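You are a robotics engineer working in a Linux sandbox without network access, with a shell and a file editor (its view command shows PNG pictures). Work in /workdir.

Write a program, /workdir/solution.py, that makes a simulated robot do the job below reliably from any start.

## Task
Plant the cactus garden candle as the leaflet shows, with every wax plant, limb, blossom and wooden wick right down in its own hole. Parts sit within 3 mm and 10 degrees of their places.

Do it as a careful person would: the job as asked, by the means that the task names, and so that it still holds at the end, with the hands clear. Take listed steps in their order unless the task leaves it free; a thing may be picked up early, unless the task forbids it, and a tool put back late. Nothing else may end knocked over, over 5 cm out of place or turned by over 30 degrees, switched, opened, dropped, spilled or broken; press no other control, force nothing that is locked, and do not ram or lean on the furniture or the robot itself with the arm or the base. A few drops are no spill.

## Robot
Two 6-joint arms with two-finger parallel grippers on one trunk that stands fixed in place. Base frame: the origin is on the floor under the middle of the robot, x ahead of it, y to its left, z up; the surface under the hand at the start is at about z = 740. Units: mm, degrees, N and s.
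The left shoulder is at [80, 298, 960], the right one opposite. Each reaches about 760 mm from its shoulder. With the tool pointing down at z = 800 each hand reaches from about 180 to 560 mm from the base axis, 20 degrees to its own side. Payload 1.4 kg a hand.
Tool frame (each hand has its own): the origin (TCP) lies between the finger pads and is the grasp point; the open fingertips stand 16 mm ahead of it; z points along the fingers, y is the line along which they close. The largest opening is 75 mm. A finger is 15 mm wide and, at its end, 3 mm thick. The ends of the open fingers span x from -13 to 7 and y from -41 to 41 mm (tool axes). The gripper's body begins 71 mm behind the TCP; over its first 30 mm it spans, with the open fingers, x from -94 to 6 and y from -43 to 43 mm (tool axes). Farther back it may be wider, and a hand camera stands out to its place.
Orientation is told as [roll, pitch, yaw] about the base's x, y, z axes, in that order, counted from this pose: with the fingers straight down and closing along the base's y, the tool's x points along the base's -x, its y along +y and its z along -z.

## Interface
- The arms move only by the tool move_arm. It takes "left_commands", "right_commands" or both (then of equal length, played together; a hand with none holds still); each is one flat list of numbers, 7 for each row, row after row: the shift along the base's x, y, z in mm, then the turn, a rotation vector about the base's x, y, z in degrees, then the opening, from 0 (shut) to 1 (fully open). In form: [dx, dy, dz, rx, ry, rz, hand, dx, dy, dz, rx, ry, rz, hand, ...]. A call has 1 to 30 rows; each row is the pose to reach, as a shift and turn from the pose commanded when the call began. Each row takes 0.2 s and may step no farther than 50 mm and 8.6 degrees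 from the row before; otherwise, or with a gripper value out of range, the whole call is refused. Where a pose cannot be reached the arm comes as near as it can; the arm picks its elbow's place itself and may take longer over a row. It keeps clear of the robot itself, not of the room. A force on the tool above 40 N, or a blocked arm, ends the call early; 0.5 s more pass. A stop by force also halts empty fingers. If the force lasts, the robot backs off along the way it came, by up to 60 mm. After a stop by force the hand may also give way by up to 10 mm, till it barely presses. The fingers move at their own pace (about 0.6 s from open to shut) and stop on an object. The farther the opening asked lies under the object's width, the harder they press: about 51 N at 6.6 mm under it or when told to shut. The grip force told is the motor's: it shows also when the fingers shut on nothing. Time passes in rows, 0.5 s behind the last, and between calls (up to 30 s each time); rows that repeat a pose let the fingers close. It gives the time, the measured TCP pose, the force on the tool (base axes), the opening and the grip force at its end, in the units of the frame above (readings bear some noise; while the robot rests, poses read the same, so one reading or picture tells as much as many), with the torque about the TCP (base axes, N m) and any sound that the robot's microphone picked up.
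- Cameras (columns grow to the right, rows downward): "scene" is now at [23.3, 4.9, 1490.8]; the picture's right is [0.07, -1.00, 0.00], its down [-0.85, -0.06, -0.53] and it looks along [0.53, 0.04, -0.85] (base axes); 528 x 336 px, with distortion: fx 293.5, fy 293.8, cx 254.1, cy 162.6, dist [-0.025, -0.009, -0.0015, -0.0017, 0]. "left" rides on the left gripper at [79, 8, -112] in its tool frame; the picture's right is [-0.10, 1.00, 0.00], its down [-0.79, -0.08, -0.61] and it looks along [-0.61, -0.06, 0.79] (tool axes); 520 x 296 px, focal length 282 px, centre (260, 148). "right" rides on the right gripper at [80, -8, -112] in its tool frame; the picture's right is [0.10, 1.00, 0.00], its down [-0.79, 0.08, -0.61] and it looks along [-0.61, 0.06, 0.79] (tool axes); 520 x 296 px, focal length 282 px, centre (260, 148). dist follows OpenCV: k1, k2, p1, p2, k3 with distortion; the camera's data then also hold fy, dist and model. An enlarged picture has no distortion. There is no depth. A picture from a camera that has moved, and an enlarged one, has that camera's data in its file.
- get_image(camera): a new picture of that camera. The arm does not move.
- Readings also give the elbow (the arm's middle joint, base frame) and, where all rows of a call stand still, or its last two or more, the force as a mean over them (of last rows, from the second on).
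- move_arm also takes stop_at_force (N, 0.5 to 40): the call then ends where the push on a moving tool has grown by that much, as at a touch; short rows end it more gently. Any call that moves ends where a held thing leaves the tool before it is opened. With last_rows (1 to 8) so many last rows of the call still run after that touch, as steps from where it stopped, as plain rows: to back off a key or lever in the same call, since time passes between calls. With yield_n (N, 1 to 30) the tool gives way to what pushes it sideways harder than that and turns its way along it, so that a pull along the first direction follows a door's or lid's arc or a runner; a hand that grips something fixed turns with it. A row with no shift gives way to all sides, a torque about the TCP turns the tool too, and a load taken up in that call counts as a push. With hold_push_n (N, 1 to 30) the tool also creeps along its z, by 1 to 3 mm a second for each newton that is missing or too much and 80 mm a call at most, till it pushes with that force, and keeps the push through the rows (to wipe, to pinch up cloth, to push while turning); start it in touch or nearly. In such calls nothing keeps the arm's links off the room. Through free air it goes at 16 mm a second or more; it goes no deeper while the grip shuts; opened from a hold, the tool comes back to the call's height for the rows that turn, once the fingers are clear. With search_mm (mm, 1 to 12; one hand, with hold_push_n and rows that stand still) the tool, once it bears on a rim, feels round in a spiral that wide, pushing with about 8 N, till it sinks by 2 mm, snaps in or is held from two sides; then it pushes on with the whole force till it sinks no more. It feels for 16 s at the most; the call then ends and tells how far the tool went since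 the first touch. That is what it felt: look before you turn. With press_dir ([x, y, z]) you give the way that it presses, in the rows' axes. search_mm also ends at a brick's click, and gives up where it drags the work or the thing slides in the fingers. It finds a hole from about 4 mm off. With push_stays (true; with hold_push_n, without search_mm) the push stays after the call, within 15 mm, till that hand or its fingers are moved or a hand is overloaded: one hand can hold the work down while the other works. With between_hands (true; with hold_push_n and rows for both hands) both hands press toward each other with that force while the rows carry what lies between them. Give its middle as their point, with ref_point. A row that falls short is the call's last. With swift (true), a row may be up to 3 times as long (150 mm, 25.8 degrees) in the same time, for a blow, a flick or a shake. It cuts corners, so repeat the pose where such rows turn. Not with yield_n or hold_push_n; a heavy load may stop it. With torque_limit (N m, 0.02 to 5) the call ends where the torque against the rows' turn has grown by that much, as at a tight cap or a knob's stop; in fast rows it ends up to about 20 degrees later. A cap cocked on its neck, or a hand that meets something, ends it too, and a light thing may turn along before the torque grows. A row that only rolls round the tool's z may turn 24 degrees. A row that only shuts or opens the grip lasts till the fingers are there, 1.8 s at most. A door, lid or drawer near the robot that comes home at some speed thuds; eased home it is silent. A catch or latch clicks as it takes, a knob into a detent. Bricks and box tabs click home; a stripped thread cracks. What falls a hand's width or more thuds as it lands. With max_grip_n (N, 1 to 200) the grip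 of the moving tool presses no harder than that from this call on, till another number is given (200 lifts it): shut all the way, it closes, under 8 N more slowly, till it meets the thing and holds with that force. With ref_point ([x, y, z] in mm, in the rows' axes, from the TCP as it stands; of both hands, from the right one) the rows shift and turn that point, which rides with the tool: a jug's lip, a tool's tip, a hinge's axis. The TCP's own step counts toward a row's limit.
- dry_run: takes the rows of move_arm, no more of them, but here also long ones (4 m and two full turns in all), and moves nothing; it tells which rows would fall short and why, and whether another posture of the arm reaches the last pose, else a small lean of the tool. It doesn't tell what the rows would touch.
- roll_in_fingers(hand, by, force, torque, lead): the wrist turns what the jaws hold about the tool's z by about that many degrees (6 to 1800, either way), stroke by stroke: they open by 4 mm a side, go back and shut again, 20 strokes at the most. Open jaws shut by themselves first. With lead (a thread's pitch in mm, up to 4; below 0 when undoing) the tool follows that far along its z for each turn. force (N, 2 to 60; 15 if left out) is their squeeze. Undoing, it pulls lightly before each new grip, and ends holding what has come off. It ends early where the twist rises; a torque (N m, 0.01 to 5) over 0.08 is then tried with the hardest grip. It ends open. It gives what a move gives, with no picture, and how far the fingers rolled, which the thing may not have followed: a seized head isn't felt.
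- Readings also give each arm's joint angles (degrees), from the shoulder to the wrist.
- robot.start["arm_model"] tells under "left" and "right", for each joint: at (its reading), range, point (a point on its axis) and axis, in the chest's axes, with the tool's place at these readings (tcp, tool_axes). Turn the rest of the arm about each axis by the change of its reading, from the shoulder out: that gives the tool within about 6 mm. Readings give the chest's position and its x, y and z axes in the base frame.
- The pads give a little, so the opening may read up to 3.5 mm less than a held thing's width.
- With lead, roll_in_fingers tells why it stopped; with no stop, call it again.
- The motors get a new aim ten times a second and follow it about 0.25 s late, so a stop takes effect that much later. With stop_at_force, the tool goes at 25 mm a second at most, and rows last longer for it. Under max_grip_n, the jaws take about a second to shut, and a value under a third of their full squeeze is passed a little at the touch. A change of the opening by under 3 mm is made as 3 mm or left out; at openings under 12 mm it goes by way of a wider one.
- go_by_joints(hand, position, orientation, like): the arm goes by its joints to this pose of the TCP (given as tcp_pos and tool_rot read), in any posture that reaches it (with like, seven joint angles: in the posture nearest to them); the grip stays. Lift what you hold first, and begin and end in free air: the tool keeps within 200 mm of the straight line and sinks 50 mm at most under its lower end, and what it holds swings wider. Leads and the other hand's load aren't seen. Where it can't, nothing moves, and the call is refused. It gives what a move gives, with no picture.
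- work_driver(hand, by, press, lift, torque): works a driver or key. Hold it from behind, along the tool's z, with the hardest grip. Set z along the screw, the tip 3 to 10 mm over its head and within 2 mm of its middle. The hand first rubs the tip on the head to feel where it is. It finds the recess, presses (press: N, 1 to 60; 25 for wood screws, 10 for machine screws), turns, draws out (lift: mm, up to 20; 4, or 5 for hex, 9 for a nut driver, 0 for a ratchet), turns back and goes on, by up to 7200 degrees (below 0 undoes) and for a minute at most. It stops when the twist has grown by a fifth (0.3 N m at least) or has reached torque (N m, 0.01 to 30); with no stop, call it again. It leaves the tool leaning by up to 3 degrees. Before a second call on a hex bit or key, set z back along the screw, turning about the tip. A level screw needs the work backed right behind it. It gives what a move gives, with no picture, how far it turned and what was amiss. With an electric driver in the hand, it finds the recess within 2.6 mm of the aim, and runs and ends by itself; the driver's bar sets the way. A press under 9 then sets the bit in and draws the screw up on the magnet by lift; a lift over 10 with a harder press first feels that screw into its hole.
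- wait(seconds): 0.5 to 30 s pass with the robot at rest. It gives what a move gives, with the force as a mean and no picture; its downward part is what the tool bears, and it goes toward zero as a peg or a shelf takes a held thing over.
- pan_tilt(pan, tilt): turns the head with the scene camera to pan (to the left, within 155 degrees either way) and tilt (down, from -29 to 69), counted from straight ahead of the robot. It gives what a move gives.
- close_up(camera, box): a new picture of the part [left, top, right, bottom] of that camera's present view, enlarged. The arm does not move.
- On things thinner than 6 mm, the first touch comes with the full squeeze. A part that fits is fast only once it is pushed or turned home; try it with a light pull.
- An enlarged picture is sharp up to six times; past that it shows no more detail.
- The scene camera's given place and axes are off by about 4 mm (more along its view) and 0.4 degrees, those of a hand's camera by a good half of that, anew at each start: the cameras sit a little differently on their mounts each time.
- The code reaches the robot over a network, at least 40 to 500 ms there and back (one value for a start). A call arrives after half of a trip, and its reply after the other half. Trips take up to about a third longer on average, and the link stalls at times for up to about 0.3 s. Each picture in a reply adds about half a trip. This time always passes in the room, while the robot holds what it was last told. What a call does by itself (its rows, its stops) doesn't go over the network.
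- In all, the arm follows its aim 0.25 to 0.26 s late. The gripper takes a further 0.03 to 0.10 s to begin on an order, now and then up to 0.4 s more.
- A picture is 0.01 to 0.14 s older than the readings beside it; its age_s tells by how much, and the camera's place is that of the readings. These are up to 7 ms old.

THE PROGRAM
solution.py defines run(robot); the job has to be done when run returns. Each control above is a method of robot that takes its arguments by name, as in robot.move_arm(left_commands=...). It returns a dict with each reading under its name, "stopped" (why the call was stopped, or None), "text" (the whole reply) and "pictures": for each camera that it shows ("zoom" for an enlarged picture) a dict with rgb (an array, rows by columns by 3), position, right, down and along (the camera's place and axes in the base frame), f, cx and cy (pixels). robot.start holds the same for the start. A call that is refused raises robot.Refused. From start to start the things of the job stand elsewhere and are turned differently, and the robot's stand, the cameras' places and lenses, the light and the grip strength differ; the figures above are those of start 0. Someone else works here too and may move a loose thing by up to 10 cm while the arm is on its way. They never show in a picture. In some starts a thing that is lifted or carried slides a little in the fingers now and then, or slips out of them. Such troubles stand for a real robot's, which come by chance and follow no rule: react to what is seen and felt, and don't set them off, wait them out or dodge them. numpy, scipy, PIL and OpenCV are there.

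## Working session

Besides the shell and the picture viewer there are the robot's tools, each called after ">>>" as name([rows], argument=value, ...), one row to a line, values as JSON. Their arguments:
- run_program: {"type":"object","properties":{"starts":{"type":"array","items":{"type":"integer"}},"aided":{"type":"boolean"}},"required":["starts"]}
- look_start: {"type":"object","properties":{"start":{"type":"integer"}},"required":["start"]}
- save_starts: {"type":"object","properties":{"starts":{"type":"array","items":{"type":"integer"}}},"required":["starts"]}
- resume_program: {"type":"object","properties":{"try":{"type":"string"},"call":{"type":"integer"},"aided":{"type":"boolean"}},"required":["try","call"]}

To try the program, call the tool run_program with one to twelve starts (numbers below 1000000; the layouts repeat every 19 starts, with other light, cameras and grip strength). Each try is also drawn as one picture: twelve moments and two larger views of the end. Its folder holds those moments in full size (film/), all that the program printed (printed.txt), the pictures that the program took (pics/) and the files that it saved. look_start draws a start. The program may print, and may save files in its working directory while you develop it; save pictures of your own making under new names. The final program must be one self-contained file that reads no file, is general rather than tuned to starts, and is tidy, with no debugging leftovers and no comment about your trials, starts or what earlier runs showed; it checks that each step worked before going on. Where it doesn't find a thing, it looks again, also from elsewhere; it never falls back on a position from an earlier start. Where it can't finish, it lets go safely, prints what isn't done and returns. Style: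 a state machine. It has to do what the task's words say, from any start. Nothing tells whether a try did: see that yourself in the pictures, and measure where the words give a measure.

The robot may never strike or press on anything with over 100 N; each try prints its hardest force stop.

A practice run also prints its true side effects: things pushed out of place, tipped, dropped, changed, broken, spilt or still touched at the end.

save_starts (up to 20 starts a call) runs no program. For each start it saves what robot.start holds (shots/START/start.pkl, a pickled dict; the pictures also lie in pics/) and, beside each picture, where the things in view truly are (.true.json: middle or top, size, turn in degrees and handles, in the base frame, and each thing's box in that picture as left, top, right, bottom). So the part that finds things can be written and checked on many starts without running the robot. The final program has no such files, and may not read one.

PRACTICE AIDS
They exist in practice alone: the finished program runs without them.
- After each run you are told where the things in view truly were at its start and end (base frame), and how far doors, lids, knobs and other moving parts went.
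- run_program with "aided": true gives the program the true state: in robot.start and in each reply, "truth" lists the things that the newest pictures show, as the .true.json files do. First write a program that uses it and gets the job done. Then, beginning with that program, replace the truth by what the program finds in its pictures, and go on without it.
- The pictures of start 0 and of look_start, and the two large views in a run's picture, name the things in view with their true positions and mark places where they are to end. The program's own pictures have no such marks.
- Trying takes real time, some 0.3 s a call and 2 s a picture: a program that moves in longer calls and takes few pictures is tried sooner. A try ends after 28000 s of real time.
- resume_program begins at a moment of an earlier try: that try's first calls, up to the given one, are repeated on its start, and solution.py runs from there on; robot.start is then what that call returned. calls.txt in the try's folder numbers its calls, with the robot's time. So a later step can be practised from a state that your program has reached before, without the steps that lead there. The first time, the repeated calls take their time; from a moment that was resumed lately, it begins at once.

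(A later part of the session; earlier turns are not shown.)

```bash
cd /workdir && cat src/35_fit.py
```

```text
# ------------------------------------------------- finding a part's outline
def disc(radius):
    offsets = np.arange(-int(radius), int(radius) + 1)
    return (np.hypot(offsets, offsets[:, None]) <= radius + 0.3).astype(np.uint8)


def morph(mask, operation, radius):
    return cv2.morphologyEx(mask.astype(np.uint8), operation, disc(radius)) > 0


def filled(mask, area):
    """A mask without its holes of up to so many pixels."""
    _, labels, stats, _ = cv2.connectedComponentsWithStats((~mask).astype(np.uint8), connectivity=4)
    return mask | (stats[:, cv2.CC_STAT_AREA] <= area)[labels]


def detail(view, scale):
    """The strength of fine edges."""
    grey = np.log(view.rgb.mean(2).astype(np.float32) + 12)
    sigma = max(0.15 * scale, 0.7)
    fine = np.abs(cv2.GaussianBlur(grey, (0, 0), sigma) - cv2.GaussianBlur(grey, (0, 0), 2.2 * sigma))
    return cv2.GaussianBlur(fine, (0, 0), 1.5 * sigma)


def segment(view, colour, scale, leeway):
    """The pixels of a colour, and those that are of no part's colour. White stands out by its creases alone."""
    if colour == "white":
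        fine = detail(view, scale)
        pale = (np.abs(view.chroma - BOARD_CHROMA) < 0.2) & (view.rgb.max(2) > 0.3 * np.percentile(view.rgb, 80))
        creases = pale & (fine > 2.4 * np.percentile(fine, 30) + 0.003)
        leaves = filled(morph(creases, cv2.MORPH_CLOSE, 0.5 * scale), 25 * scale ** 2)
        inside = morph(morph(leaves, cv2.MORPH_OPEN, 2 * scale + 2.5), cv2.MORPH_ERODE, max(0.55 * scale, 2))
    else:
        off = off_colour(view.chroma, colour)
        inside = filled((off < view.plain) & (off < 0.5) & (off <= view.nearest + leeway), 20 * scale ** 2)
    if colour == "brown":
        inside = morph(morph(inside, cv2.MORPH_OPEN, 1), cv2.MORPH_DILATE, 1 + scale / 6)
    return inside, ~inside & (view.plain < view.nearest + leeway) & (view.rgb.max(2) > 28)


def silhouette(view, body, grow=0.0):
    """The pixels that a body covers if it is grown by some millimetres."""
    mask = np.zeros(view.size[::-1], np.uint8)
    for solid, pose in body:
        X = apply(pose, solid.corners)
        depth = (X - view.eye) @ view.pose[:3, 2]
        if depth.max() > 20:
            ahead, behind = depth > 15, depth <= 15
            share = (depth[ahead, None] - 15) / (depth[ahead, None] - depth[behind])
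            cuts = X[ahead, None] + share[..., None] * (X[behind] - X[ahead, None])
            uv = view.project(np.vstack([X[ahead], cuts.reshape(-1, 3)])) - 0.5
            hull = cv2.convexHull((16 * uv.clip(-20000, 20000)).astype(np.int32))
            cv2.fillConvexPoly(mask, hull, 1, shift=4)
            if grow:
                cv2.polylines(mask, [hull], True, 1, int(min(2 * grow * view.f / max(depth.mean(), 100), 200)) + 1, shift=4)
    return mask > 0


def sample(image, uv):
    return cv2.remap(image, uv[None].astype(np.float32) - 0.5, None, cv2.INTER_LINEAR, borderMode=cv2.BORDER_REPLICATE)[0]


def distance_to(mask):
    return np.minimum(cv2.distanceTransform((~mask).astype(np.uint8), cv2.DIST_L2, 5), 1000)


class Sight:
    """What a picture tells of a part: pixels that are `inside` it, pixels that are `outside`, and neither.

    Among `cluttered` pixels other things may have the part's colour.
    """

    def __init__(self, view, inside, outside, cluttered=False):
        self.view, self.inside, self.outside = view, inside, outside
        depth = np.where(outside, distance_to(~outside) - 0.5, 0.5 - distance_to(outside))
        smooth = cv2.GaussianBlur(depth, (0, 0), 2)
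        self.fields = np.dstack([cv2.GaussianBlur(depth, (0, 0), 0.7), cv2.Sobel(smooth, -1, 1, 0),
                                 cv2.Sobel(smooth, -1, 0, 1), distance_to(inside)])
        self.rim = np.argwhere(inside & ~morph(inside, cv2.MORPH_ERODE, 1) & ~np.asarray(cluttered))[:, ::-1] + 0.5


class Outline:
    """The outline of some solids in a sight, moved by some millimetres in the picture.

    Its two comparisons give places on it, the ways in the picture that mend them, their
    misses in millimetres, the misses that are to be expected, and the lengths that they stand for.
    """

    def __init__(self, sight, solids, pose, shift):
        self.sight, view = sight, sight.view
        ends, strays, self.firsts = [], [], []
        for solid in solids:
            X = apply(pose, solid.corners)
            order = cv2.convexHull(view.project(X).astype(np.float32), returnPoints=False)[:, 0]
            pairs = np.stack([order, np.roll(order, -1)], 1)
            self.firsts.append(sum(map(len, ends)))
            ends.append(X[pairs])
            strays.append(solid.stray[pairs].mean(1))
        self.ends, self.scale = np.vstack(ends), view.scale(pose[:3, 3])
        self.strays = np.concatenate(strays) + 0.7 / self.scale
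        uv = view.project(self.ends) + shift * self.scale
        self.starts, self.steps = uv[:, 0], uv[:, 1] - uv[:, 0] + 1e-9
        self.normals = unit(self.steps[:, ::-1] * [1, -1])

    def beyond(self, pixels):
        """How far pixels lie beyond each edge, and beyond each solid."""
        edges = (pixels @ self.normals.T - (self.normals * self.starts).sum(1)) / self.scale
        return edges, np.maximum.reduceat(edges, self.firsts, axis=1)

    def places(self, edge, share):
        return self.ends[edge, 0] + share[:, None] * (self.ends[edge, 1] - self.ends[edge, 0])

    def against_edges(self):
        """Compares the visible outline with the edge of the outside pixels."""
        view, lengths = self.sight.view, np.linalg.norm(self.steps, axis=1) / self.scale
        at = np.arange(0.6, lengths.sum(), 1.2)
        edge = np.searchsorted(lengths.cumsum(), at)
        share = 1 - (lengths.cumsum()[edge] - at) / lengths[edge]
        X, pixels = self.places(edge, share), self.starts[edge] + share[:, None] * self.steps[edge]
        depth, *slope, _ = sample(self.sight.fields, pixels).T
        outward = unit(np.stack(slope, 1) + 1e-9)
        bordered = sample(self.sight.fields, pixels - depth[:, None] * outward)[:, 3] < 1.5 + 0.25 * self.scale
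        seen = (self.beyond(pixels)[1].min(1) > -0.1) & ((pixels > 1) & (pixels < view.size - 1)).all(1)
        seen[seen] = ~hidden(X[seen], view.eye)
        miss, allowed = depth / self.scale, 0.4 + 1.6 * self.strays[edge]
        self.tally = np.array([seen, seen & bordered & (np.abs(miss) < allowed), seen & (miss > allowed + 0.5)]).sum(1)
        used = seen & ((miss > 0) | (bordered & ((outward * self.normals[edge]).sum(1) > 0.5)))
        return X[used], -outward[used], miss[used], self.strays[edge[used]], 1.2

    def against_rim(self, reach):
        """Compares the outline with those inside pixels near it that it leaves bare."""
        rim, around = self.sight.rim, reach * self.scale
        rim = rim[((rim > self.starts.min(0) - around) & (rim < self.starts.max(0) + around)).all(1)]
        stride = max(int(self.scale), 1, len(rim) // 400)
        rim = rim[::stride]
        edges, solids = self.beyond(rim)
        left = (solids.min(1) > 0) & (solids.min(1) < reach)
        owner = np.searchsorted(self.firsts, np.arange(len(self.ends)), side="right") - 1
        edge = np.where(owner == solids[left].argmin(1)[:, None], edges[left], -np.inf).argmax(1)
        share = ((rim[left] - self.starts[edge]) * self.steps[edge]).sum(1) / (self.steps[edge] ** 2).sum(1)
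        return (self.places(edge, share.clip(0, 1)), self.normals[edge], solids[left].min(1), self.strays[edge],
                stride / self.scale)


class Fit:
    """The pose of some solids that suits the sights best, within `reach` millimetres of a guess.

    The guess holds within `spread`: millimetres along, and degrees about, the axes of the frame `about`.
    `agree` and `clash` are the shares of the outline that lie on a seen edge and on plain background.
    """

    def __init__(self, solids, sights, guess, about, spread, reach):
        slack = np.concatenate([spread] + [[sight.view.slack] * 2 for sight in sights])
        x, local = np.zeros(len(slack)), inverse(about) @ guess
        for blur in reach * np.array([1, 1, 0.7, 0.7, 0.5, 0.5, 0.3, 0.3, 0.2, 0.1, 0.1, 0.05, 0, 0, 0, 0]):
            pivot, tally, spill = about @ twist(x[:6]), np.zeros(3), 0
            H, g = np.diag(slack ** -2.0), -x / slack ** 2
            for k, sight in enumerate(sights):
                view, own = sight.view, slice(6 + 2 * k, 8 + 2 * k)
                outline = Outline(sight, solids, pivot @ local, x[own])
                edges, rim = outline.against_edges(), outline.against_rim(5 + 1.5 * blur)
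                tally, spill = tally + outline.tally, spill + rim[4] * (rim[2] > 1 + 2 * rim[3]).sum()
                for (X, way, miss, stray, length), firm in ((edges, edges[2] > 0), (rim, False)):
                    slant = (way * (view.project(X) - view.centre)).sum(1) / view.f
                    push = np.column_stack([way, -slant]) @ view.pose[:3, :3].T
                    J = np.zeros((len(X), len(x)))
                    J[:, :3], J[:, own] = push @ about[:3, :3], way
                    J[:, 3:6] = np.radians(np.cross(X - pivot[:3, 3], push)) @ about[:3, :3]
                    trust = 1 / (1 + (miss / (3 * stray + 0.5 * blur)) ** 2)
                    weight = length / 4 / (stray + 0.1 * blur) ** 2 * np.where(firm, trust, 0.65 * trust ** 2)
                    H, g = H + J.T @ (J * weight[:, None]), g + J.T @ (miss * weight)
            x = x + np.linalg.solve(H + np.diag(0.02 * H.diagonal() + 0.03), g)
        self.pose, self.doubt = about @ twist(x[:6]) @ local, np.sqrt(np.linalg.inv(H).diagonal()[:6])
        self.agree, self.clash, self.spill = np.append(tally[1:], spill / 1.2) / (tally[0] + 10)
        self.merit = self.agree - 2.5 * self.clash - 0.5 * min(self.spill, 0.4)


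def rib_axis(sights, centre, radius):
    """The line through the centre of a ball on which its ribs meet, or None."""
    normals, weights = [], []
    for sight in sights:
        view, scale = sight.view, sight.view.scale(centre)
        grey = np.log(cv2.GaussianBlur(view.rgb[..., 1].astype(np.float32), (0, 0), max(0.2 * scale, 0.8)) + 12)
        doubled = (cv2.Sobel(grey, -1, 1, 0) + 1j * cv2.Sobel(grey, -1, 0, 1)) ** 2
        rows, cols = (index[::int(scale ** 2) + 1] for index in np.nonzero(morph(sight.inside, cv2.MORPH_ERODE, 1.5 * scale)))
        across = np.sqrt(ndimage.gaussian_filter(doubled, 0.6 * scale)[rows, cols]) * scale + 1e-9
        pixels = np.c_[cols, rows] + 0.5
        rays = view.rays(pixels)
        planes = np.cross(rays, view.rays(pixels + unit(np.c_[-across.imag, across.real])))
        near = view.eye + rays * (rays @ (centre - view.eye))[:, None] - centre
        depth = radius ** 2 - (near ** 2).sum(1)
        hit = depth > 0.2 * radius ** 2
        outward = (near[hit] - rays[hit] * np.sqrt(depth[hit, None])) / radius
        normals.append(unit(planes[hit] - outward * (planes[hit] * outward).sum(1, keepdims=True)))
        weights.append(np.minimum(np.abs(across[hit]), 0.6) ** 2)
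    normals, weights, axis = np.vstack(normals), np.concatenate(weights), np.zeros(3)
    for width in (1, 0.7, 0.5, 0.4, 0.3, 0.25, 0.2, 0.2):
        trust = weights / (1 + (normals @ axis / width) ** 2) ** 2
        axis = np.linalg.eigh(normals.T @ (normals * trust[:, None]))[1][:, 0]
    return axis if len(normals) > 10 * radius and trust.sum() > 0.4 * weights.sum() else None


def smooth_sole(kind, sights, pose):
    """Above 0 if the sights are smooth where the part would show its underside, below 0 if they are rough there."""
    votes = []
    for sight in sights:
        view = sight.view
        sole = silhouette(view, [(turned((0, SOLES[kind]), (0.1, SOLES[kind])), pose)])
        whole = silhouette(view, [(solid, pose) for solid in SOLIDS[kind]]) & sight.inside
        bare = sole & whole & ~silhouette(view, [(SOLIDS[kind][0], pose)], 1)
        facing = unit(pose[:3, 3] - view.eye) @ pose[:3, 2]
        if facing > 0.2 and bare.sum() > 50 and (whole & ~sole).sum() > 50:
            fine = detail(view, view.scale(pose[:3, 3]))
            votes.append(facing * np.clip(1.5 - 2.5 * np.median(fine[bare]) / np.median(fine[whole & ~sole]), -1, 1))
    return sum(votes) / len(sights)


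def upended(pose, centre, axis):
    """The pose turned about a point by the least that lays the part's axis along `axis`."""
    R = Rotation.align_vectors([axis], [pose[:3, 2]])[0].as_matrix()
    return frame(R, centre - R @ centre) @ pose


def fit_part(kind, sights, guess, shift, turn, reach):
    """The fit of a part whose middle is known within `shift` millimetres and its turn within `turn` degrees."""
    def fit(pose, turn, reach):
        spread = np.r_[np.zeros(3) + shift, np.zeros(3) + turn]
        return Fit(SOLIDS[kind], sights, pose, frame(p=apply(pose, MIDDLES[kind])), spread, reach)

    best = fit(guess, turn, reach)
    if kind in BALLS and np.min(turn) > 3:
        centre = apply(best.pose, BALLS[kind][0] * UP)
        axis = rib_axis(sights, centre, BALLS[kind][1])
        if axis is not None:
            best = fit(upended(best.pose, centre, axis * np.sign(axis @ guess[:3, 2])), 1.0, 2)
    if kind in SOLES:
        best.merit += 0.4 * smooth_sole(kind, sights, best.pose)
    return best


def rest_height(kind, pose):
    """How far a part has to rise so that it rests on the ground."""
    X = apply(pose, PART_CLOUDS[kind].points)
    return np.percentile(ground_at(X) - X[:, 2], 99)


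def guesses(kind, sight, blob, count):
    """Poses, unlike each other, in which a part covers much of a blob in the sight and little else."""
    view, (rows, cols) = sight.view, np.nonzero(blob)
    spot = view.ground([cols.mean(), rows.mean()], BOARD + 15)
    shrink = min(0.6 / view.scale(spot), 1.0)
    slopes = (view.project(spot + np.eye(3)) - view.project(spot)) * shrink
    corners = [solid.corners - MIDDLES[kind] for solid in SOLIDS[kind]]
    half = int(np.linalg.norm(np.vstack(corners), axis=1).max() * np.linalg.norm(slopes, 2)) + 2
    corner = np.array([cols.min(), rows.min()]) * shrink - 1.4 * half
    size = (np.array([np.ptp(cols), np.ptp(rows)]) * shrink + 2.8 * half + 2).astype(int)
    worth = cv2.GaussianBlur((blob & sight.inside) - np.float32(1.3) * sight.outside, (0, 0), 0.4 / shrink)
    worth = cv2.warpAffine(worth.astype(np.float32), np.c_[shrink * np.eye(2), 0.5 * shrink - 0.5 - corner], tuple(size))
    found = []
    for R in ATTITUDES[SYMMETRY[kind]]:
        shape = np.zeros((2 * half + 1, 2 * half + 1), np.uint8)
        for X in corners:
            cv2.fillConvexPoly(shape, cv2.convexHull((16 * (0.96 * X @ R.T @ slopes + half)).astype(np.int32)), 1, shift=4)
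        _, score, _, at = cv2.minMaxLoc(cv2.matchTemplate(worth, shape.astype(np.float32), cv2.TM_CCORR))
        found.append((score * (1.04 if R[2, 2] > 0.99 else 1), (np.add(at, half + 0.5) + corner) / shrink, R))
    poses = []
    for _, uv, R in sorted(found, key=lambda entry: -entry[0]):
        if all(unlike(kind, R, pose[:3, :3]) > 40 for pose in poses):
            heights = np.arange(TABLE, RIM + 60, 2.0)
            tries = frame(R, view.ground(uv, heights[:, None]) - R @ MIDDLES[kind])
            poses.append(next((pose for pose in tries if rest_height(kind, pose) < 2), tries[-1]))
        if len(poses) == count:
            break
    return poses


def search_part(kind, sights, starts):
    """The best fit of a part that lies near the starting poses, or sits in a stand there."""
    def lying(pose, turn, bonus=0.0):
        fit = fit_part(kind, sights, pose, 10, turn, 8)
        rise = rest_height(kind, fit.pose)
        if bonus and abs(rise) < 6:
            fit = fit_part(kind, sights, shifted(fit.pose, rise * UP), np.array([5, 5, 0.1]), turn, 3)
        fit.merit += bonus - 0.02 * min(abs(rest_height(kind, fit.pose)), 8)
        return fit

    fits, round_part = [lying(pose, 20) for pose in starts], SYMMETRY[kind] > 2
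    best = max(fits, key=lambda fit: fit.merit).pose
    for axis in range(1 if round_part else 3):
        fits.append(lying(best @ frame(p=MIDDLES[kind]) @ frame(axis_turn(axis, 180)) @ frame(p=-MIDDLES[kind]), 20))
    fits.append(lying(max(fits, key=lambda fit: fit.merit).pose, 8, 0.02))
    if round_part:
        fits.append(lying(upended(best, apply(best, MIDDLES[kind]), UP), 0.3, 0.08))
    middles = apply(np.array(starts + [best]), MIDDLES[kind])
    for stand in STANDS[cdist(STANDS[:, :2], middles[:, :2]).min(1) < 30]:
        slot = SLOTTED_STANDS.get(tuple(stand[:2]))
        if round_part == (slot is None):
            for yaw in [0] if round_part else [slot, slot + 180]:
                fits.append(fit_part(kind, sights, frame(axis_turn(2, yaw), stand), 0.3, 1.0, 3))
                fits[-1].merit += 0.08
    return max(fits, key=lambda fit: fit.merit)


# ---------------------------------------------------------------- the leaflet
LEAFLET = [block((-210, 210), (0, 299), (-6, 1))]
INK = [(-196, 181, -87, 167), (-186, 217, -77, 202), (-59, 54, 50, 40), (75, 37, 196, 37), (75, 91, 196, 91),
       (75, 37, 75, 91), (196, 37, 196, 91), (-195, 285, 30, 285), (72, 129, 196, 129), (-60, 250, -60, 264),
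       (75, 250, 75, 264), (0, 205, 0, 228), (0, 75, 0, 100)]
PAPER = [(-55, 22, 195, 22), (-190, 232, -80, 228), (60, 285, 200, 285), (75, 106, 196, 106), (-190, 150, -80, 150),
         (67, 20, 67, 110), (-55, 120, 55, 120)]


def find_leaflet(view):
    """The frame of the leaflet, which leans behind the trough, from the larger marks of its print."""
    def poses(rows):
        R = axis_turn(2, rows[..., 2]) @ axis_turn(1, 30) @ np.array([[0, 0, -1], [-1, 0, 0], [0, 1, 0]])
        return frame(R, rows * [1, 1, 0] + [0, 0, TABLE])

    ink, paper = (np.vstack([np.linspace((a, b, 0), (c, d, 0), 7) for a, b, c, d in lines]) for lines in (INK, PAPER))
    grey = view.rgb.min(2).astype(np.float32)
    dark = 1 - grey / (cv2.morphologyEx(grey, cv2.MORPH_CLOSE, np.ones((25, 25))) + 1)
    best, chance = np.array([160.0, 0, 0]), np.random.default_rng(0)
    for spread, blur in ((180, 3.5), (40, 2.5), (12, 1.5), (4, 1)):
        rows = best + chance.uniform(-1, 1, (3000, 3)) * spread * [0.5, 1, 0.12]
        image = cv2.GaussianBlur(dark, (0, 0), blur)
        shades = [cv2.remap(image, view.project(apply(poses(rows), X)).astype(np.float32) - 0.5, None, cv2.INTER_LINEAR)
                  for X in (ink, paper)]
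        scores = np.sqrt(shades[0].clip(0)).mean(1) - np.sqrt(shades[1].clip(0)).mean(1)
        best = rows[scores.argmax()]
    return poses(best) if scores.max() > 0.25 else None
```

```bash
cd /workdir && cat src/50_robot.py
```

```text
# ---------------------------------------------------------------- the robot
FRICTION = np.array([0.15, 0.4, 0.3, 0.25, 0.25, 0.2])
FULL_OPENING = 75.0
LEVERS = np.array([11, 11, 8, 5, 3.5, 2.5])


class Trouble(Exception):
    """A step did not go as planned."""


class Link:
    """The line to the robot. It keeps the latest readings and the board's place."""

    def __init__(self, robot):
        self.robot, self.readings = robot, dict(robot.start)
        self.tools = {hand: read_pose(self.readings, hand) for hand in SIDE}
        self.base = np.eye(4)
        self.free = np.ones(len(MARKS), bool)

    def call(self, name, **arguments):
        reply = getattr(self.robot, name)(**arguments)
        self.readings.update(reply)
        self.tools.update({hand: read_pose(reply, hand) for hand in SIDE if hand + "_tcp_pos" in reply})
        return reply

    def enlarge(self, camera, wide, middle, zoom):
        half = wide.size / 2 / np.clip(zoom, 1, 6)
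        middle = np.clip(middle, half, wide.size - half)
        box = [float(v) for v in (*(middle - half), *(middle + half))]
        picture = self.call("close_up", camera=camera, box=box)["pictures"]["zoom"]
        view = View(picture, wide.pose @ inverse(wide.given) @ given_pose(picture), wide.cast)
        view.slack = wide.slack
        return view


class Head:
    """The scene camera."""

    def __init__(self, link):
        self.link = link
        self.calibration = Calibration(self.cameras, [8, 8, 6, 0.8, 0.8, 0.8], [0.2, 0.2, 0.2, 0.01, 0.01, 0.01])
        self.wide = None

    def cameras(self, given, errors):
        T = self.link.base @ given
        return frame(twist(errors)[..., :3, :3] @ T[:3, :3], T[:3, 3] + errors[..., :3])

    def turn(self, pan, tilt):
        self.link.call("pan_tilt", pan=pan, tilt=tilt)
        picture = self.link.call("get_image", camera="scene")["pictures"]["scene"]
        self.wide = View(picture, given_pose(picture))

    def look(self, X, zoom, learn=False):
        self.wide.pose = self.cameras(self.wide.given, self.calibration.errors)
        view = self.link.enlarge("scene", self.wide, self.wide.project(X), zoom)
        if learn:
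            self.calibration.learn(view.given, view, self.link.free)
            view.pose = self.cameras(view.given, self.calibration.errors)
        return view


def tool_of_camera(R, mount, ray, X, distance):
    """Tool frames of the turns R whose camera has X on a ray of its own."""
    return frame(R, X - R @ (mount[:3, 3] + distance * mount[:3, :3] @ ray))


class Hand:
    """An arm with its gripper and camera. Frames are true ones, joints are as read."""

    def __init__(self, link, name):
        self.link, self.name, self.other = link, name, None
        self.aim, self.opening = self.joints(), FULL_OPENING
        self.part, self.hold, self.wide, self.marks, self.cast = None, None, None, 0, 0j
        self.lag, self.side, self.play = np.zeros(6), np.ones(6), np.zeros(18)
        self.mount = self.given_mount = inverse(link.tools[name]) @ given_pose(link.readings["pictures"][name])
        self.root = frame(p=[60, 300 * SIDE[name], 960])
        self.calibration = Calibration(self.cameras,
                                       [2, 2, 2, 2.5, 2.5, 3, 8, 8, 4, 0.7, 1.2, 1] + [0.3] * 6,
                                       [0.12, 0.08, 0.1, 0.18, 0.18, 0.12] + [0] * 12)

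    def read(self, what):
        return self.link.readings[f"{self.name}_{what}"]

    def joints(self):
        return backward(self.name, self.link.tools[self.name])[0]

    def base(self, errors):
        return self.link.base @ self.root @ twist(errors[..., 6:12]) @ inverse(self.root)

    def frames(self, q, errors=None):
        errors = self.calibration.errors if errors is None else errors
        return self.base(errors) @ np.array(links(self.name, q + errors[..., :6]))

    def cameras(self, q, errors=None):
        errors = self.calibration.errors if errors is None else errors
        return self.frames(q, errors)[-1] @ twist(errors[..., 12:]) @ self.mount

    def tool(self):
        return self.frames(self.joints(), self.calibration.errors + self.play)[-1]

    def body(self, q=None):
        """The solids of the arm and the gripper, where they are or at some joints."""
        frames = self.frames(self.joints(), self.calibration.errors + self.play) if q is None else self.frames(q)
        return list(zip(LINKS, frames)) + gripper(self.name, frames[-1], self.read("finger_gap"))

    def solve(self, T):
        """Joints for true tool frames, and the degrees that they keep from their ends."""
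        errors = self.calibration.errors
        q, margin = backward(self.name, inverse(self.base(errors)) @ T)
        q = q - errors[:6]
        return q, np.minimum(margin, np.minimum(q - LOW, HIGH - q).min(-1))

    def room(self, q, terrain, least=0, opening=None, body=None):
        """The tiers of margin that rows of joints keep from the terrain, the arm itself, and a body.

        Left to itself, it takes the gripper as it is, with its load, and the other arm for the body.
        """
        frames, (points, needs) = self.frames(q), gripper_points(self.name, self.opening if opening is None else opening)
        if opening is None and self.part:
            cloud = PART_CLOUDS[self.part.kind]
            points, needs = np.vstack([points, apply(self.hold, cloud.points)]), np.r_[needs, cloud.needs]
        if body is None:
            body = self.other.body() + (self.other.part.body() if self.other.part not in (None, self.part) else [])
        X, needs = apply(frames[-1], points), np.maximum(needs, np.reshape(least, (-1, 1))) + np.zeros((len(q), 1), int)
        tiers = terrain.room(X, needs)
        clear = tiers > 0
        frames, X, needs = frames[:, clear], X[clear], needs[clear]
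        upper, *lower = [apply(T, cloud.points) for T, cloud in zip(frames, LINK_CLOUDS)]
        lower = np.concatenate(lower, axis=1)
        itself = np.minimum(room_from(apply(inverse(frames[0]), X), 5, [(LINKS[0], np.eye(4))]),
                            room_from(X, 5, [(SHOULDER, self.link.base @ self.root)]))
        itself[(np.abs(upper[..., 1]) > WALLS).any(1)] = 0
        tiers[clear] = np.min([tiers[clear], 2 * itself, terrain.room(lower, np.array(5)), room_from(X, needs, body),
                               room_from(np.concatenate([upper, lower], axis=1), 5, body)], axis=0)
        return tiers

    def route(self, goal, terrain):
        """A short and clear path of joints to the goal that the robot accepts, or None."""
        def cost(path):
            legs = list(zip([self.aim] + path, path))
            lengths = [np.linalg.norm((b - a) * LEVERS) for a, b in legs]
            q = np.vstack([np.linspace(a, b, int(length / 8) + 2) for (a, b), length in zip(legs, lengths)])
            tools = self.frames(q)[-1]
            from_ends = cdist(tools[:, :3, 3], ends[:, :3, 3])
            tiers = self.room(q, terrain, (from_ends.min(1) / 7).astype(int).clip(0, 4))
            if (tiers[from_ends[:, 0] > 20] == 0).any() or tiers[-1] == 0:
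                return np.inf
            return sum(lengths) + np.array([400, 80, 30, 6, 0])[tiers].sum() + 0.3 * (835 - tools[:, 2, 3]).clip(0).sum()

        ends = self.frames(np.array([self.aim, goal]))[-1]
        paths = [[goal]]
        for way in (25 * UP, 55 * UP, 100 * UP, -40 * ends[:, :3, 2], 30 * UP - 80 * ends[:, :3, 2]):
            (first, last), margins = self.solve(shifted(ends, way))
            first, last = [first] * int(margins[0] > 2), [last] * int(margins[1] > 2)
            paths += [first + last + [goal], first + [goal], last + [goal]]
        costs, chance, refusals = list(map(cost, paths)), np.random.default_rng(0), 0
        for spread in np.linspace(8, 45, 150):
            best = np.argmin(costs)
            if costs[best] < np.inf:
                if self.accepts(self.rows(paths[best])):
                    return paths[best]
                costs[best], refusals = np.inf, refusals + 1
            if refusals > 6 or self.room(goal[None], terrain)[0] == 0:
                break
            via = np.clip((self.aim + goal) / 2 + [0, -15, 0, 0, 0, 0] + spread * chance.normal(size=6), LOW + 8, HIGH - 8)
            first, last = (paths[2 + 3 * chance.integers(5) + k][:-1] for k in (0, 1))
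            paths.append([*first, via, *last, goal])
            costs.append(cost(paths[-1]))
        return None

    def commands(self, rows):
        origin, numbers = forward(self.name, self.aim), []
        for T in forward(self.name, np.array(rows)):
            turn = np.degrees(rotvec(T[:3, :3] @ origin[:3, :3].T))
            numbers += [*(T[:3, 3] - origin[:3, 3]), *turn, self.opening / FULL_OPENING]
        return {self.name + "_commands": [float(v) for v in numbers]}

    def accepts(self, rows):
        try:
            reply = self.link.call("dry_run", **self.commands(rows[::-(len(rows) // 30 + 1)][:30][::-1]))
        except self.link.robot.Refused:
            return False
        return "fall short" not in reply["text"]

    def send(self, rows, **options):
        """Plays rows of joints; raises Trouble if the arm does not get through them."""
        self.play, self.wide = np.zeros(18), None
        for start in range(0, len(rows), 30):
            reply = self.link.call("move_arm", **self.commands(rows[start:start + 30]), **options)
            self.aim = rows[start:start + 30][-1]
            if self.part:
                self.part.pose = self.tool() @ self.hold
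            if reply["stopped"] or "out of reach" in reply["text"]:
                self.aim, self.lag = self.joints(), np.zeros(6)
                raise Trouble(f"the {self.name} arm did not get through: {reply['stopped'] or 'out of reach'}")

    def rows(self, path, step=44.0):
        """Divides a path of joints into rows that the robot accepts."""
        rows = [self.aim]
        for goal in path:
            count = 1
            while True:
                piece = np.linspace(rows[-1], goal, count + 1)
                frames = forward(self.name, piece)
                if all(d < step and a < 8 for d, a in map(apart, frames, frames[1:])):
                    break
                count += 1 + count // 6
            rows += list(piece[1:])
        return rows[1:]

    def travel(self, path):
        """Follows a path at speed, and eases into its corners and its end."""
        eased = []
        for start, goal in zip([self.aim] + path, path):
            length = max(np.linalg.norm((goal - start) * LEVERS), 1)
            eased += [goal + (start - goal) * rest / length for rest in (24, 7, 0) if rest < length]
        self.lag = np.zeros(6)
        self.send(self.rows(eased))

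    def line(self, A, B, step):
        count = int(max(apart(A, B)[0] / step, apart(A, B)[1] / 4)) + 1
        return list(self.solve(np.array([blend(A, B, (k + 1) / count) for k in range(count)]))[0])

    def creep(self, T, way, fresh=False):
        """Comes to T slowly along `way`, with each joint turning one known way, so that its friction repeats."""
        goal = self.solve(T)[0]
        back = self.solve(shifted(T, -5 * way))[0] - goal
        if fresh:
            self.side = np.sign(np.where(np.abs(back) > 0.12, back, self.joints() - goal + 1e-9))
            self.lag = -self.side * FRICTION
        path = [goal + self.lag + share * (back + 3 * self.side * FRICTION)
                for share in (1, 1, 0.7, 0.5, 0.35, 0.25, 0.17, 0.1, 0.05, 0)]
        self.send(self.rows(path))
        self.lag += 0.85 * (goal - self.joints())

    def grip(self, opening, force=None):
        self.opening = float(np.clip(opening, 0, FULL_OPENING))
        play = self.play
        self.send([self.aim], **({"max_grip_n": force} if force else {}))
        self.play = play

    def look(self):
        """A wide picture. The holes that it shows correct the places of the camera and the tool."""
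        for _ in range(4):
            picture, before = self.link.call("get_image", camera=self.name)["pictures"][self.name], self.link.tools[self.name]
            self.link.tools[self.name] = given_pose(picture) @ inverse(self.given_mount)
            if apart(before, self.link.tools[self.name])[0] < 1:
                break
        q = self.joints()
        self.wide = View(picture, self.cameras(q), self.cast)
        errors, self.marks = self.calibration.learn(q, self.wide, self.link.free)
        self.play, self.wide.pose = errors - self.calibration.errors, self.cameras(q, errors)
        self.wide.slack = 0.4 if self.marks > 1 else 2.0

    def zoom(self, X, radius):
        zoom = self.wide.size[1] / 2 / (radius * self.wide.scale(X))
        return self.link.enlarge(self.name, self.wide, self.wide.project(X), zoom)

    def find_fingers(self, views):
        """Learns where the camera truly sits, from what stays dark in like views before several grounds."""
        tool, gap = self.tool(), self.read("finger_gap")
        view, body = views[-1], gripper(self.name, np.eye(4), gap)
        tips = [Solid(apply(pose, solid.corners)) for solid, pose in (body[0], body[3])]
        near = silhouette(view, [(solid, tool) for solid in tips], 5)
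        rest = silhouette(view, [(solid, tool @ pose) for solid, pose in body[1:3] + body[4:]], 2)
        grey = cv2.GaussianBlur(np.max([view.rgb.max(2) for view in views], axis=0), (0, 0), 0.6)
        dark = grey < cv2.threshold(grey[near], 0, 1, cv2.THRESH_OTSU)[0]
        view.slack = 0.01
        fit = Fit(tips, [Sight(view, dark & near, ~dark, rest)], tool, tool, [3, 3, 3, 0.05, 0.05, 0.05], 4)
        if fit.clash < 0.03:
            self.mount = inverse(fit.pose) @ tool @ self.mount

    def lookouts(self, X, distances):
        """Joints from which the camera faces X, with the camera's frames."""
        heading, lean, roll = np.meshgrid(np.arange(-135, 136, 15), np.arange(-12, 100, 11), (-80, -40, 0, 40, 80))
        R = tool_turn(heading.ravel(), lean.ravel(), roll.ravel())
        tools = np.concatenate([tool_of_camera(R, self.mount, unit(np.array([0, down, 1])), X, distance)
                                for down in (0, -0.3) for distance in distances])
        q, margin = self.solve(tools)
        good = (margin > 10) & (np.abs(q[:, 4]) < 70) & (tools[:, 2, 3] > TABLE + 50)
        return q[good], tools[good] @ self.mount

    def marks_in_view(self, cameras):
        Y = apply(inverse(cameras), MARKS[self.link.free])
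        steep = (cameras[:, None, 2, 3] - MARKS[self.link.free, 2]) > 0.28 * np.linalg.norm(Y, axis=-1)
        return (steep & (np.abs(Y[..., :2]) < Y[..., 2:] * [0.88, 0.5]).all(-1) & (Y[..., 2] < 520)
                & ((Y[..., 1] < -0.1 * Y[..., 2]) | (np.abs(Y[..., 0]) < 0.2 * Y[..., 2]))).sum(1)
```

```bash
cd /workdir && cat src/60_room.py src/dev3.py tmp/e_collect.py tmp/lib.py tmp/t6.py
```

```text
# ----------------------------------------------------------------- the room
KIT = [("large barrel", "green"), ("trunk", "green"), ("large pad", "lime"), ("small barrel", "teal"),
       ("wick", "brown"), ("wick", "brown"), ("leafy rosette", "purple"), ("plump rosette", "green"),
       ("rose", "red"), ("plump rosette", "blue"), ("pale rosette", "white"), ("blossom", "pink"),
       ("blossom", "yellow"), ("blossom", "orange"), ("arm", "green"), ("arm", "green"),
       ("small pad", "lime"), ("small pad", "lime")]
PARKING = {name: np.array([25.0 * side, -45, 130, 85, 0, 0]) for name, side in SIDE.items()}
PEDESTAL = [block((-300, 158), (-480, 480), (0, 895)), block((-300, 80), (-90, 90), (0, 1600))]
LOOSE_HEIGHT = block((-280, 260), (-WALLS, WALLS), (TABLE, 850))


class Trouble(Exception):
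    """A step did not go as planned."""


class Part:
    def __init__(self, kind, colour):
        self.kind, self.colour = kind, colour
        self.pose = None

    def __str__(self):
        return f"{self.colour} {self.kind}"

    def body(self):
        return [(solid, self.pose) for solid in SOLIDS[self.kind]]

    def points(self):
        return apply(self.pose, PART_CLOUDS[self.kind].points)

    def middle(self):
        return apply(self.pose, MIDDLES[self.kind])


class Room:
    """The robot, the parts, and the ways to see where they are."""

    def __init__(self, robot):
        self.link = Link(robot)
        self.head = Head(self.link)
        self.hands = left, right = [Hand(self.link, name) for name in SIDE]
        left.other, right.other = right, left
        self.parts = [Part(*entry) for entry in KIT]
        self.leaflet, self.wary, self.terrains = [], True, {}

    def lying(self):
        """The parts that have a known place and are in no hand."""
        return [part for part in self.parts if part.pose is not None and all(hand.part is not part for hand in self.hands)]

    def terrain(self, without=None):
        """All that is in the way. While the robot is wary, parts may stand anywhere."""
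        parts = [part for part in self.lying() if part is not without]
        body = self.leaflet + [(solid, self.link.base) for solid in PEDESTAL] + [(LOOSE_HEIGHT, np.eye(4))] * self.wary
        key = (len(body), *(part.pose.tobytes() for part in parts))
        if key not in self.terrains:
            heights = raise_ground(GROUND, [piece for part in parts for piece in part.body()])
            self.terrains = dict(list(self.terrains.items())[-1:]) | {key: Terrain(heights, body)}
        return self.terrains[key]

    def go(self, hand, q):
        """Moves an arm clear of all else; the other arm makes way if it has to."""
        if np.abs(q - hand.aim).max() < 0.5:
            return
        path = hand.route(q, self.terrain())
        if path is None and not hand.other.part:
            aside = hand.other.route(PARKING[hand.other.name], self.terrain())
            if aside is not None:
                hand.other.travel(aside)
                path = hand.route(q, self.terrain())
        if path is None:
            raise Trouble(f"the {hand.name} arm has no clear way")
        stopped = hand.travel(path)
        if stopped:
            raise Trouble(f"the {hand.name} arm was stopped: {stopped}")

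    def park(self):
        for hand in sorted(self.hands, key=lambda hand: -hand.tool()[2, 3]):
            self.go(hand, PARKING[hand.name])

    def find_board(self):
        """Finds the board and the leaflet with the scene camera."""
        for pan, tilt, zoom in ((0, 52, 2.6), (0, 52, 2.0), (4, 48, 2.3), (-4, 56, 3.0)):
            self.link.base = np.eye(4)
            self.head.turn(pan, tilt)
            view = self.head.look(np.array([560, -20, WAX]), zoom)
            board = find_trough(view.ground(dark_spots(view.rgb, 11)[:, :2], WAX))
            if board is None:
                continue
            self.link.base = inverse(board)
            views = [self.head.look(np.array([-50, y, STAND_TOP]), 4, learn=True) for y in (0, -260, 260)]
            self.head.wide.cast = colour_cast(views)
            leaflet = find_leaflet(self.head.look(np.array([200, 0, 860]), 2.2))
            if leaflet is not None:
                self.leaflet = [(solid, leaflet) for solid in LEAFLET]
                return
        raise Trouble("the trough and its leaflet are not in sight")

    def calibrate(self, hand):
        """Shows the holes to a hand's camera from postures that differ as much as can be."""
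        side, terrain = SIDE[hand.name], self.terrain()
        q, cameras = map(np.concatenate, zip(*(hand.lookouts(np.array([-30, side * y, WAX]), (230, 300))
                                               for y in (0, 120, 240))))
        marks = hand.marks_in_view(cameras)
        good = np.flatnonzero((marks > 6) & (hand.frames(q)[-1][:, 2, 3] > 885))
        good = good[hand.room(q[good], terrain, least=5) == TIERS]
        q, cameras, marks = q[good], cameras[good], marks[good]
        steepest = (marks - 25 * cameras[:, 2, 2] - np.abs(q[:, 4:]).sum(1) / 10).argmax()
        chosen, fingers = [steepest], []
        for _ in range(9):
            chosen.append((cdist(q * [2, 1, 1, 1, 1, 0.6], q[chosen] * [2, 1, 1, 1, 1, 0.6]).min(1) + marks).argmax())
        while chosen:
            self.go(hand, q[chosen.pop(0)])
            chosen.sort(key=lambda k: np.abs(q[k] - hand.aim).max())
            hand.look()
            if len(fingers) < 4:
                fingers.append(hand.zoom(hand.tool()[:3, 3], 32))
                if len(fingers) == 4:
                    self.fingers = hand.find_fingers(fingers)
        if len(hand.calibration.sightings) < 6:
            raise Trouble(f"the {hand.name} camera does not find the holes")
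        hand.cast = colour_cast([sighting[1] for sighting in hand.calibration.sightings])

    def visible(self, points, eye, body, without=None):
        return 1 - hidden(points, eye, self.terrain(without).heights, body + self.leaflet).mean()

    def face(self, hand, points, eyes, slope, part):
        """Brings a free hand's camera to where it sees the points well, and otherwise than other eyes do."""
        X = points.mean(0)
        q, cameras = hand.lookouts(X, (210, 270, 350, 470))
        q, cameras = np.vstack([hand.aim, q]), np.concatenate([[hand.cameras(hand.aim)], cameras])
        ways, here = unit(cameras[:, :3, 3] - X), apply(inverse(cameras), X)
        worth = (0.25 * np.minimum(hand.marks_in_view(cameras), 4) - ((np.degrees(np.arcsin(ways[:, 2])) - slope) / 16) ** 2
                 - np.linalg.norm(here, axis=1) / 170 - np.linalg.norm((q - hand.aim) * LEVERS, axis=1) / 700)
        for eye in eyes:
            worth -= 4 * (ways @ unit(eye - X)) ** 4
        worth[0] += 0.7 if (np.abs(here[0, :2]) < here[0, 2] * np.array([0.7, 0.36])).all() and here[0, 2] > 190 else -100
        other, best = hand.other.body(), (-np.inf, None)
        order = np.argsort(-worth)
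        for batch in np.array_split(order[:1500], 15):
            for k in batch[hand.room(q[batch], self.terrain(), least=5) >= 3][:25]:
                if worth[k] > best[0]:
                    own = gripper(hand.name, cameras[k] @ inverse(hand.mount), hand.opening)[:6]
                    share = self.visible(points, cameras[k, :3, 3], own + other, part)
                    best = max(best, (worth[k] - 7 * (1 - share), k), key=lambda entry: entry[0])
            if len(batch) and best[0] > worth[batch[-1]]:
                break
        if best[1] is not None:
            self.go(hand, q[best[1]])

    def observe(self, points, movers, slope=42, part=None):
        """Enlarged views of some points from all cameras that see them, after the movers have come to look."""
        points = points[::1 + len(points) // 40]
        X, scene = points.mean(0), self.head.wide.eye
        radius = np.linalg.norm(points - X, axis=1).max() + 16
        eyes = [hand.cameras(hand.aim)[:3, 3] for hand in self.hands if hand not in movers]
        for hand in sorted(movers, key=lambda hand: -SIDE[hand.name] * X[1]):
            self.face(hand, points, eyes, slope, part)
            eyes.append(hand.cameras(hand.aim)[:3, 3])
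        views = []
        for hand in self.hands:
            if hand.wide is None:
                hand.look()
            if hand.wide.shows(X, 10):
                views.append(hand.zoom(X, radius))
        robot = [piece for hand in self.hands for piece in hand.body()]
        if self.visible(points, scene, robot, part) > 0.4:
            views.append(self.head.look(X, 6))
        for view in views:
            view.robot = robot
        return views

    def sight(self, view, colour, X, part=None, leeway=0.15):
        """What a view tells of a part near X, apart from the robot and the other things."""
        inside, outside = segment(view, colour, view.scale(X), leeway)
        robot, leaflet = silhouette(view, view.robot, 2), silhouette(view, self.leaflet, 3)
        others = [other for other in self.parts if other is not part and other.pose is not None]
        like = silhouette(view, [piece for other in others if alike(colour, other.colour) for piece in other.body()], 1.8)
        ahead = silhouette(view, [piece for other in others if other.colour == "white" for piece in other.body()], 1.8)
        if self.leaflet and (apply(inverse(self.leaflet[0][1]), np.array([X, view.eye]))[:, 2] * [-1, 1] > 0).all():
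            ahead |= leaflet
        if colour == "white":
            inside &= ~robot
        return Sight(view, inside & ~like & ~ahead, outside & ~robot & ~ahead, leaflet | morph(like, cv2.MORPH_DILATE, 2))


import pickle, os, time
np.set_printoptions(precision=2,suppress=True,linewidth=190)
START=int(os.getcwd().split('start')[-1]) if 'start' in os.getcwd() else -1
CENTRES=[(563,80),(613,-70),(513,80),(613,-20),(513,-70),(563,80),(613,80),(513,30),(563,-20),(513,-20),(613,-20),(613,-20),(513,-120),(563,-20),(613,-20),(563,-120),(563,30),(513,-70),(563,-20)]
C0=np.array([*CENTRES[START%19],0.])
LOG=[]
def pack(v):
    d={k:x for k,x in v.__dict__.items() if k not in('chroma','robot','nearest','plain')}
    if hasattr(v,'robot'): d['robot_poses']=np.array([p for s,p in v.robot])
    return d
def keep(tag,v,**k): LOG.append(dict(tag=tag,v=pack(v) if v is not None else None,**k)); return v
def save(): pickle.dump(LOG,open('log.pkl','wb'))
def tool(p,az=0,lean=0,roll=0): return frame(tool_turn(az,lean,roll),p)
def setup(robot):
    room=Room(robot); t=time.process_time()
    for h in room.hands: h.travel([PARKING[h.name]])
    room.find_board()
    for h in room.hands:
        m=h.mount.copy(); room.calibrate(h); room.go(h,PARKING[h.name])
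        print(h.name,len(h.calibration.sightings),h.calibration.errors,'fingers',(m@inverse(h.mount))[:3,3],'%.2f %.2f'%(room.fingers.agree,room.fingers.clash))
    print('head',room.head.calibration.errors,'leaflet',room.leaflet[0][1][:2,3],'cpu %.1f'%(time.process_time()-t))
    return room
def run(robot):
    room=setup(robot)
    truth=pickle.load(open(glob.glob(f'/workdir/runs/00[89]_start{START%19}/log.pkl')[0],'rb'))[-1]['truth']
    truth=truth+[dict(name='wooden wick',centre=C0+(-150,y,769),size=[12,2,34],tilt=0,yaw=-90,foot_top_z=[752,786]) for y in (-275,-350)]
    robo=[p for h in room.hands for p in h.body()]
    keep('info',None,leaflet=room.leaflet[0][1],base=room.link.base,truth=truth,C=C0,hands={h.name:dict(e=h.calibration.errors,mount=h.mount) for h in room.hands})
    for x in (-150,110):
        for y in (465,155,-155,-465):
            v=room.head.look(np.array([x,y,760.]),3.6); v.robot=robo; keep('tile',v)
    for t in sorted(truth,key=lambda t:t['centre'][1]):
        X=np.array(t['centre'])-C0; r=max(t['size'])/2
        pts=X+r*np.vstack([np.eye(3),-np.eye(3)[:2],[(0,0,0)]])*[1,1,0.5]+[0,0,4]
        t0=time.process_time()
        for v in room.observe(pts,room.hands): keep('part',v,t=t,X=X)
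        print('%.1f'%(time.process_time()-t0),[h.marks for h in room.hands],end=' ')
    save()
import glob
import pickle,time,sys,glob,re
sys.path.insert(0,'/workdir')
for f in sorted(glob.glob('/workdir/src/[0-9]*.py')): exec(compile(open(f).read(),f,'exec'))
from mont import mont,scatter
np.set_printoptions(precision=2,suppress=True,linewidth=190)
def asview(d):
    v=View.__new__(View); v.cast=0j; v.__dict__.update(d); return v
def loadlog(run):
    L=pickle.load(open(f'/workdir/runs/{run}/log.pkl','rb'))
    for l in L:
        if isinstance(l,dict) and l.get('v'): l['v']=asview(l['v'])
    return L
def rectify(v,F,xr,yr,s=8,grid=5):
    """picture of the plane z=0 of frame F; x right, y up"""
    xs=np.arange(xr[0],xr[1],1/s); ys=np.arange(yr[1],yr[0],-1/s)
    X=np.stack([*np.meshgrid(xs,ys),np.zeros((len(ys),len(xs)))],-1)
    uv=v.project(apply(F,X.reshape(-1,3))).reshape(len(ys),len(xs),2).astype(np.float32)-0.5
    im=cv2.remap(np.ascontiguousarray(v.rgb[...,::-1]),uv,None,cv2.INTER_CUBIC)
    im=(255*(im/255.)**0.7).astype(np.uint8); o=im.copy()
    for x in range(int(np.ceil(xr[0]/grid))*grid,int(xr[1]),grid):
        c=int((x-xr[0])*s); cv2.line(o,(c,0),(c,len(ys)),(255,0,0),1); cv2.putText(im,str(x),(c+1,10),0,0.35,(0,0,200),1); cv2.putText(o,str(x),(c+1,10),0,0.35,(0,0,200),1)
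    for y in range(int(np.ceil(yr[0]/grid))*grid,int(yr[1]),grid):
        r=int((yr[1]-y)*s); cv2.line(o,(0,r),(len(xs),r),(255,0,0),1); cv2.putText(im,str(y),(0,r-1),0,0.35,(0,0,200),1); cv2.putText(o,str(y),(0,r-1),0,0.35,(0,0,200),1)
    return cv2.addWeighted(im,0.7,o,0.3,0)
def draw(v,bodies,col=(0,255,255),im=None,gamma=0.7):
    if im is None: im=np.ascontiguousarray((255*(v.rgb[...,::-1]/255.)**gamma).astype(np.uint8))
    for s,T in bodies:
        uv=v.project(apply(T,s.corners))-0.5
        cv2.polylines(im,[cv2.convexHull((np.clip(uv,-3000,3000)*16).astype(np.int32))],True,col,1,cv2.LINE_AA,4)
    return im
KIND={'large barrel cactus':('large barrel','green'),'small barrel cactus':('small barrel','teal'),'tall cactus trunk':('trunk','green'),'large cactus pad':('large pad','lime'),'small cactus pad':('small pad','lime'),'wooden wick':('wick','brown'),'cactus arm':('arm','green'),
 'purple rosette':('leafy rosette','purple'),'white rosette':('pale rosette','white'),'green rosette':('plump rosette','green'),'blue rosette':('plump rosette','blue'),'red rosette':('rose','red'),'pink blossom':('blossom','pink'),'yellow blossom':('blossom','yellow'),'orange blossom':('blossom','orange')}
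def tint(v,sight,im):
    im=im.copy(); 
    for m,c in ((sight.inside,(255,0,255)),):
        e=m&~morph(m,cv2.MORPH_ERODE,1); im[e]=c
    u=~sight.inside&~sight.outside; im[u]=(im[u]*0.6+np.array([100,0,0])).astype(np.uint8)
    return im
ROBOT_SOLIDS=[s for h in SIDE for s in LINKS+[b for b,_ in gripper(h,np.eye(4),0)]]
_load=loadlog
def loadlog(run):
    L=_load(run)
    for l in L:
        if isinstance(l,dict) and l.get('v') and hasattr(l['v'],'robot_poses'): l['v'].robot=list(zip(ROBOT_SOLIDS,l['v'].robot_poses))
    return L
def crop(im,v,X,r,n=300):
    c=v.project(X); s=v.scale(X); k=n/2/(r*s)
    im=cv2.warpAffine(im,np.array([[k,0,n/2-k*c[0]],[0,k,n/2-k*c[1]]]),(n,n),flags=cv2.INTER_LINEAR)
    return np.ascontiguousarray(im[::-1,::-1]) if v.size[0]==520 else im
def fakeroom(L):
    r=Room.__new__(Room); r.parts=[Part(*e) for e in KIT]; r.hands=[]; r.leaflet=[(LEAFLET[0],L[0]['leaflet'])]; r.wary=False; r.terrains={}
    r.link=type('L',(),{})(); r.link.base=L[0]['base']; return r
def groups(L):
    G={}
    for l in L:
        if l['tag']=='part': G.setdefault(tuple(l['X']),[]).append(l)
    return list(G.values())
exec(open('tmp/lib.py').read())
ims=[]
for run in sys.argv[2:]:
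  L=loadlog(run); room=fakeroom(L)
  for g in groups(L):
    t=g[0]['t']; kind,col=KIND[t['name']]; X=g[0]['X']
    if not re.search(sys.argv[1],t['name']): continue
    S=[room.sight(l['v'],col,X) for l in g[:3]]
    box=[(block(*[(x-s/2,x+s/2) for x,s in zip(X,[max(t['size'])]*3)]),np.eye(4))]
    blobs=[s.inside&silhouette(s.view,box) for s in S]; k=int(np.argmax([b.sum()/s.view.scale(X)**2 for b,s in zip(blobs,S)]))
    if not blobs[k].any(): print('none',t['name']); continue
    t1=time.time(); G=guesses(kind,S[k],blobs[k],8 if kind=='trunk' else 4); t2=time.time()
    f=search_part(kind,S,G); t3=time.time()
    C=apply(f.pose,np.vstack([s.corners for s in SOLIDS[kind]])); d=(C.min(0)+C.max(0))/2-X; tilt=np.degrees(np.arccos(f.pose[2,2]))
    bad=abs(tilt-t['tilt'])>4 or np.abs(d).max()>1.5 or f.merit<0.6
    if bad: print(run[9:],f"{t['name'][:16]:16s} {len(S)} tilt {t['tilt']:3d} {tilt:5.1f} d",d,f'{f.merit:.2f} {f.agree:.2f} {f.clash:.2f} {f.spill:.2f}  t {t2-t1:.2f} {t3-t2:.2f}','BAD'*int(bad))
    if bad:
        for s in S: ims.append(crop(draw(s.view,[(b,f.pose) for b in SOLIDS[kind]],im=tint(s.view,s,draw(s.view,[]))),s.view,X,max(t['size'])*0.75,225))
if ims: mont(ims[:40],'tmp/a.png',8,1)
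```

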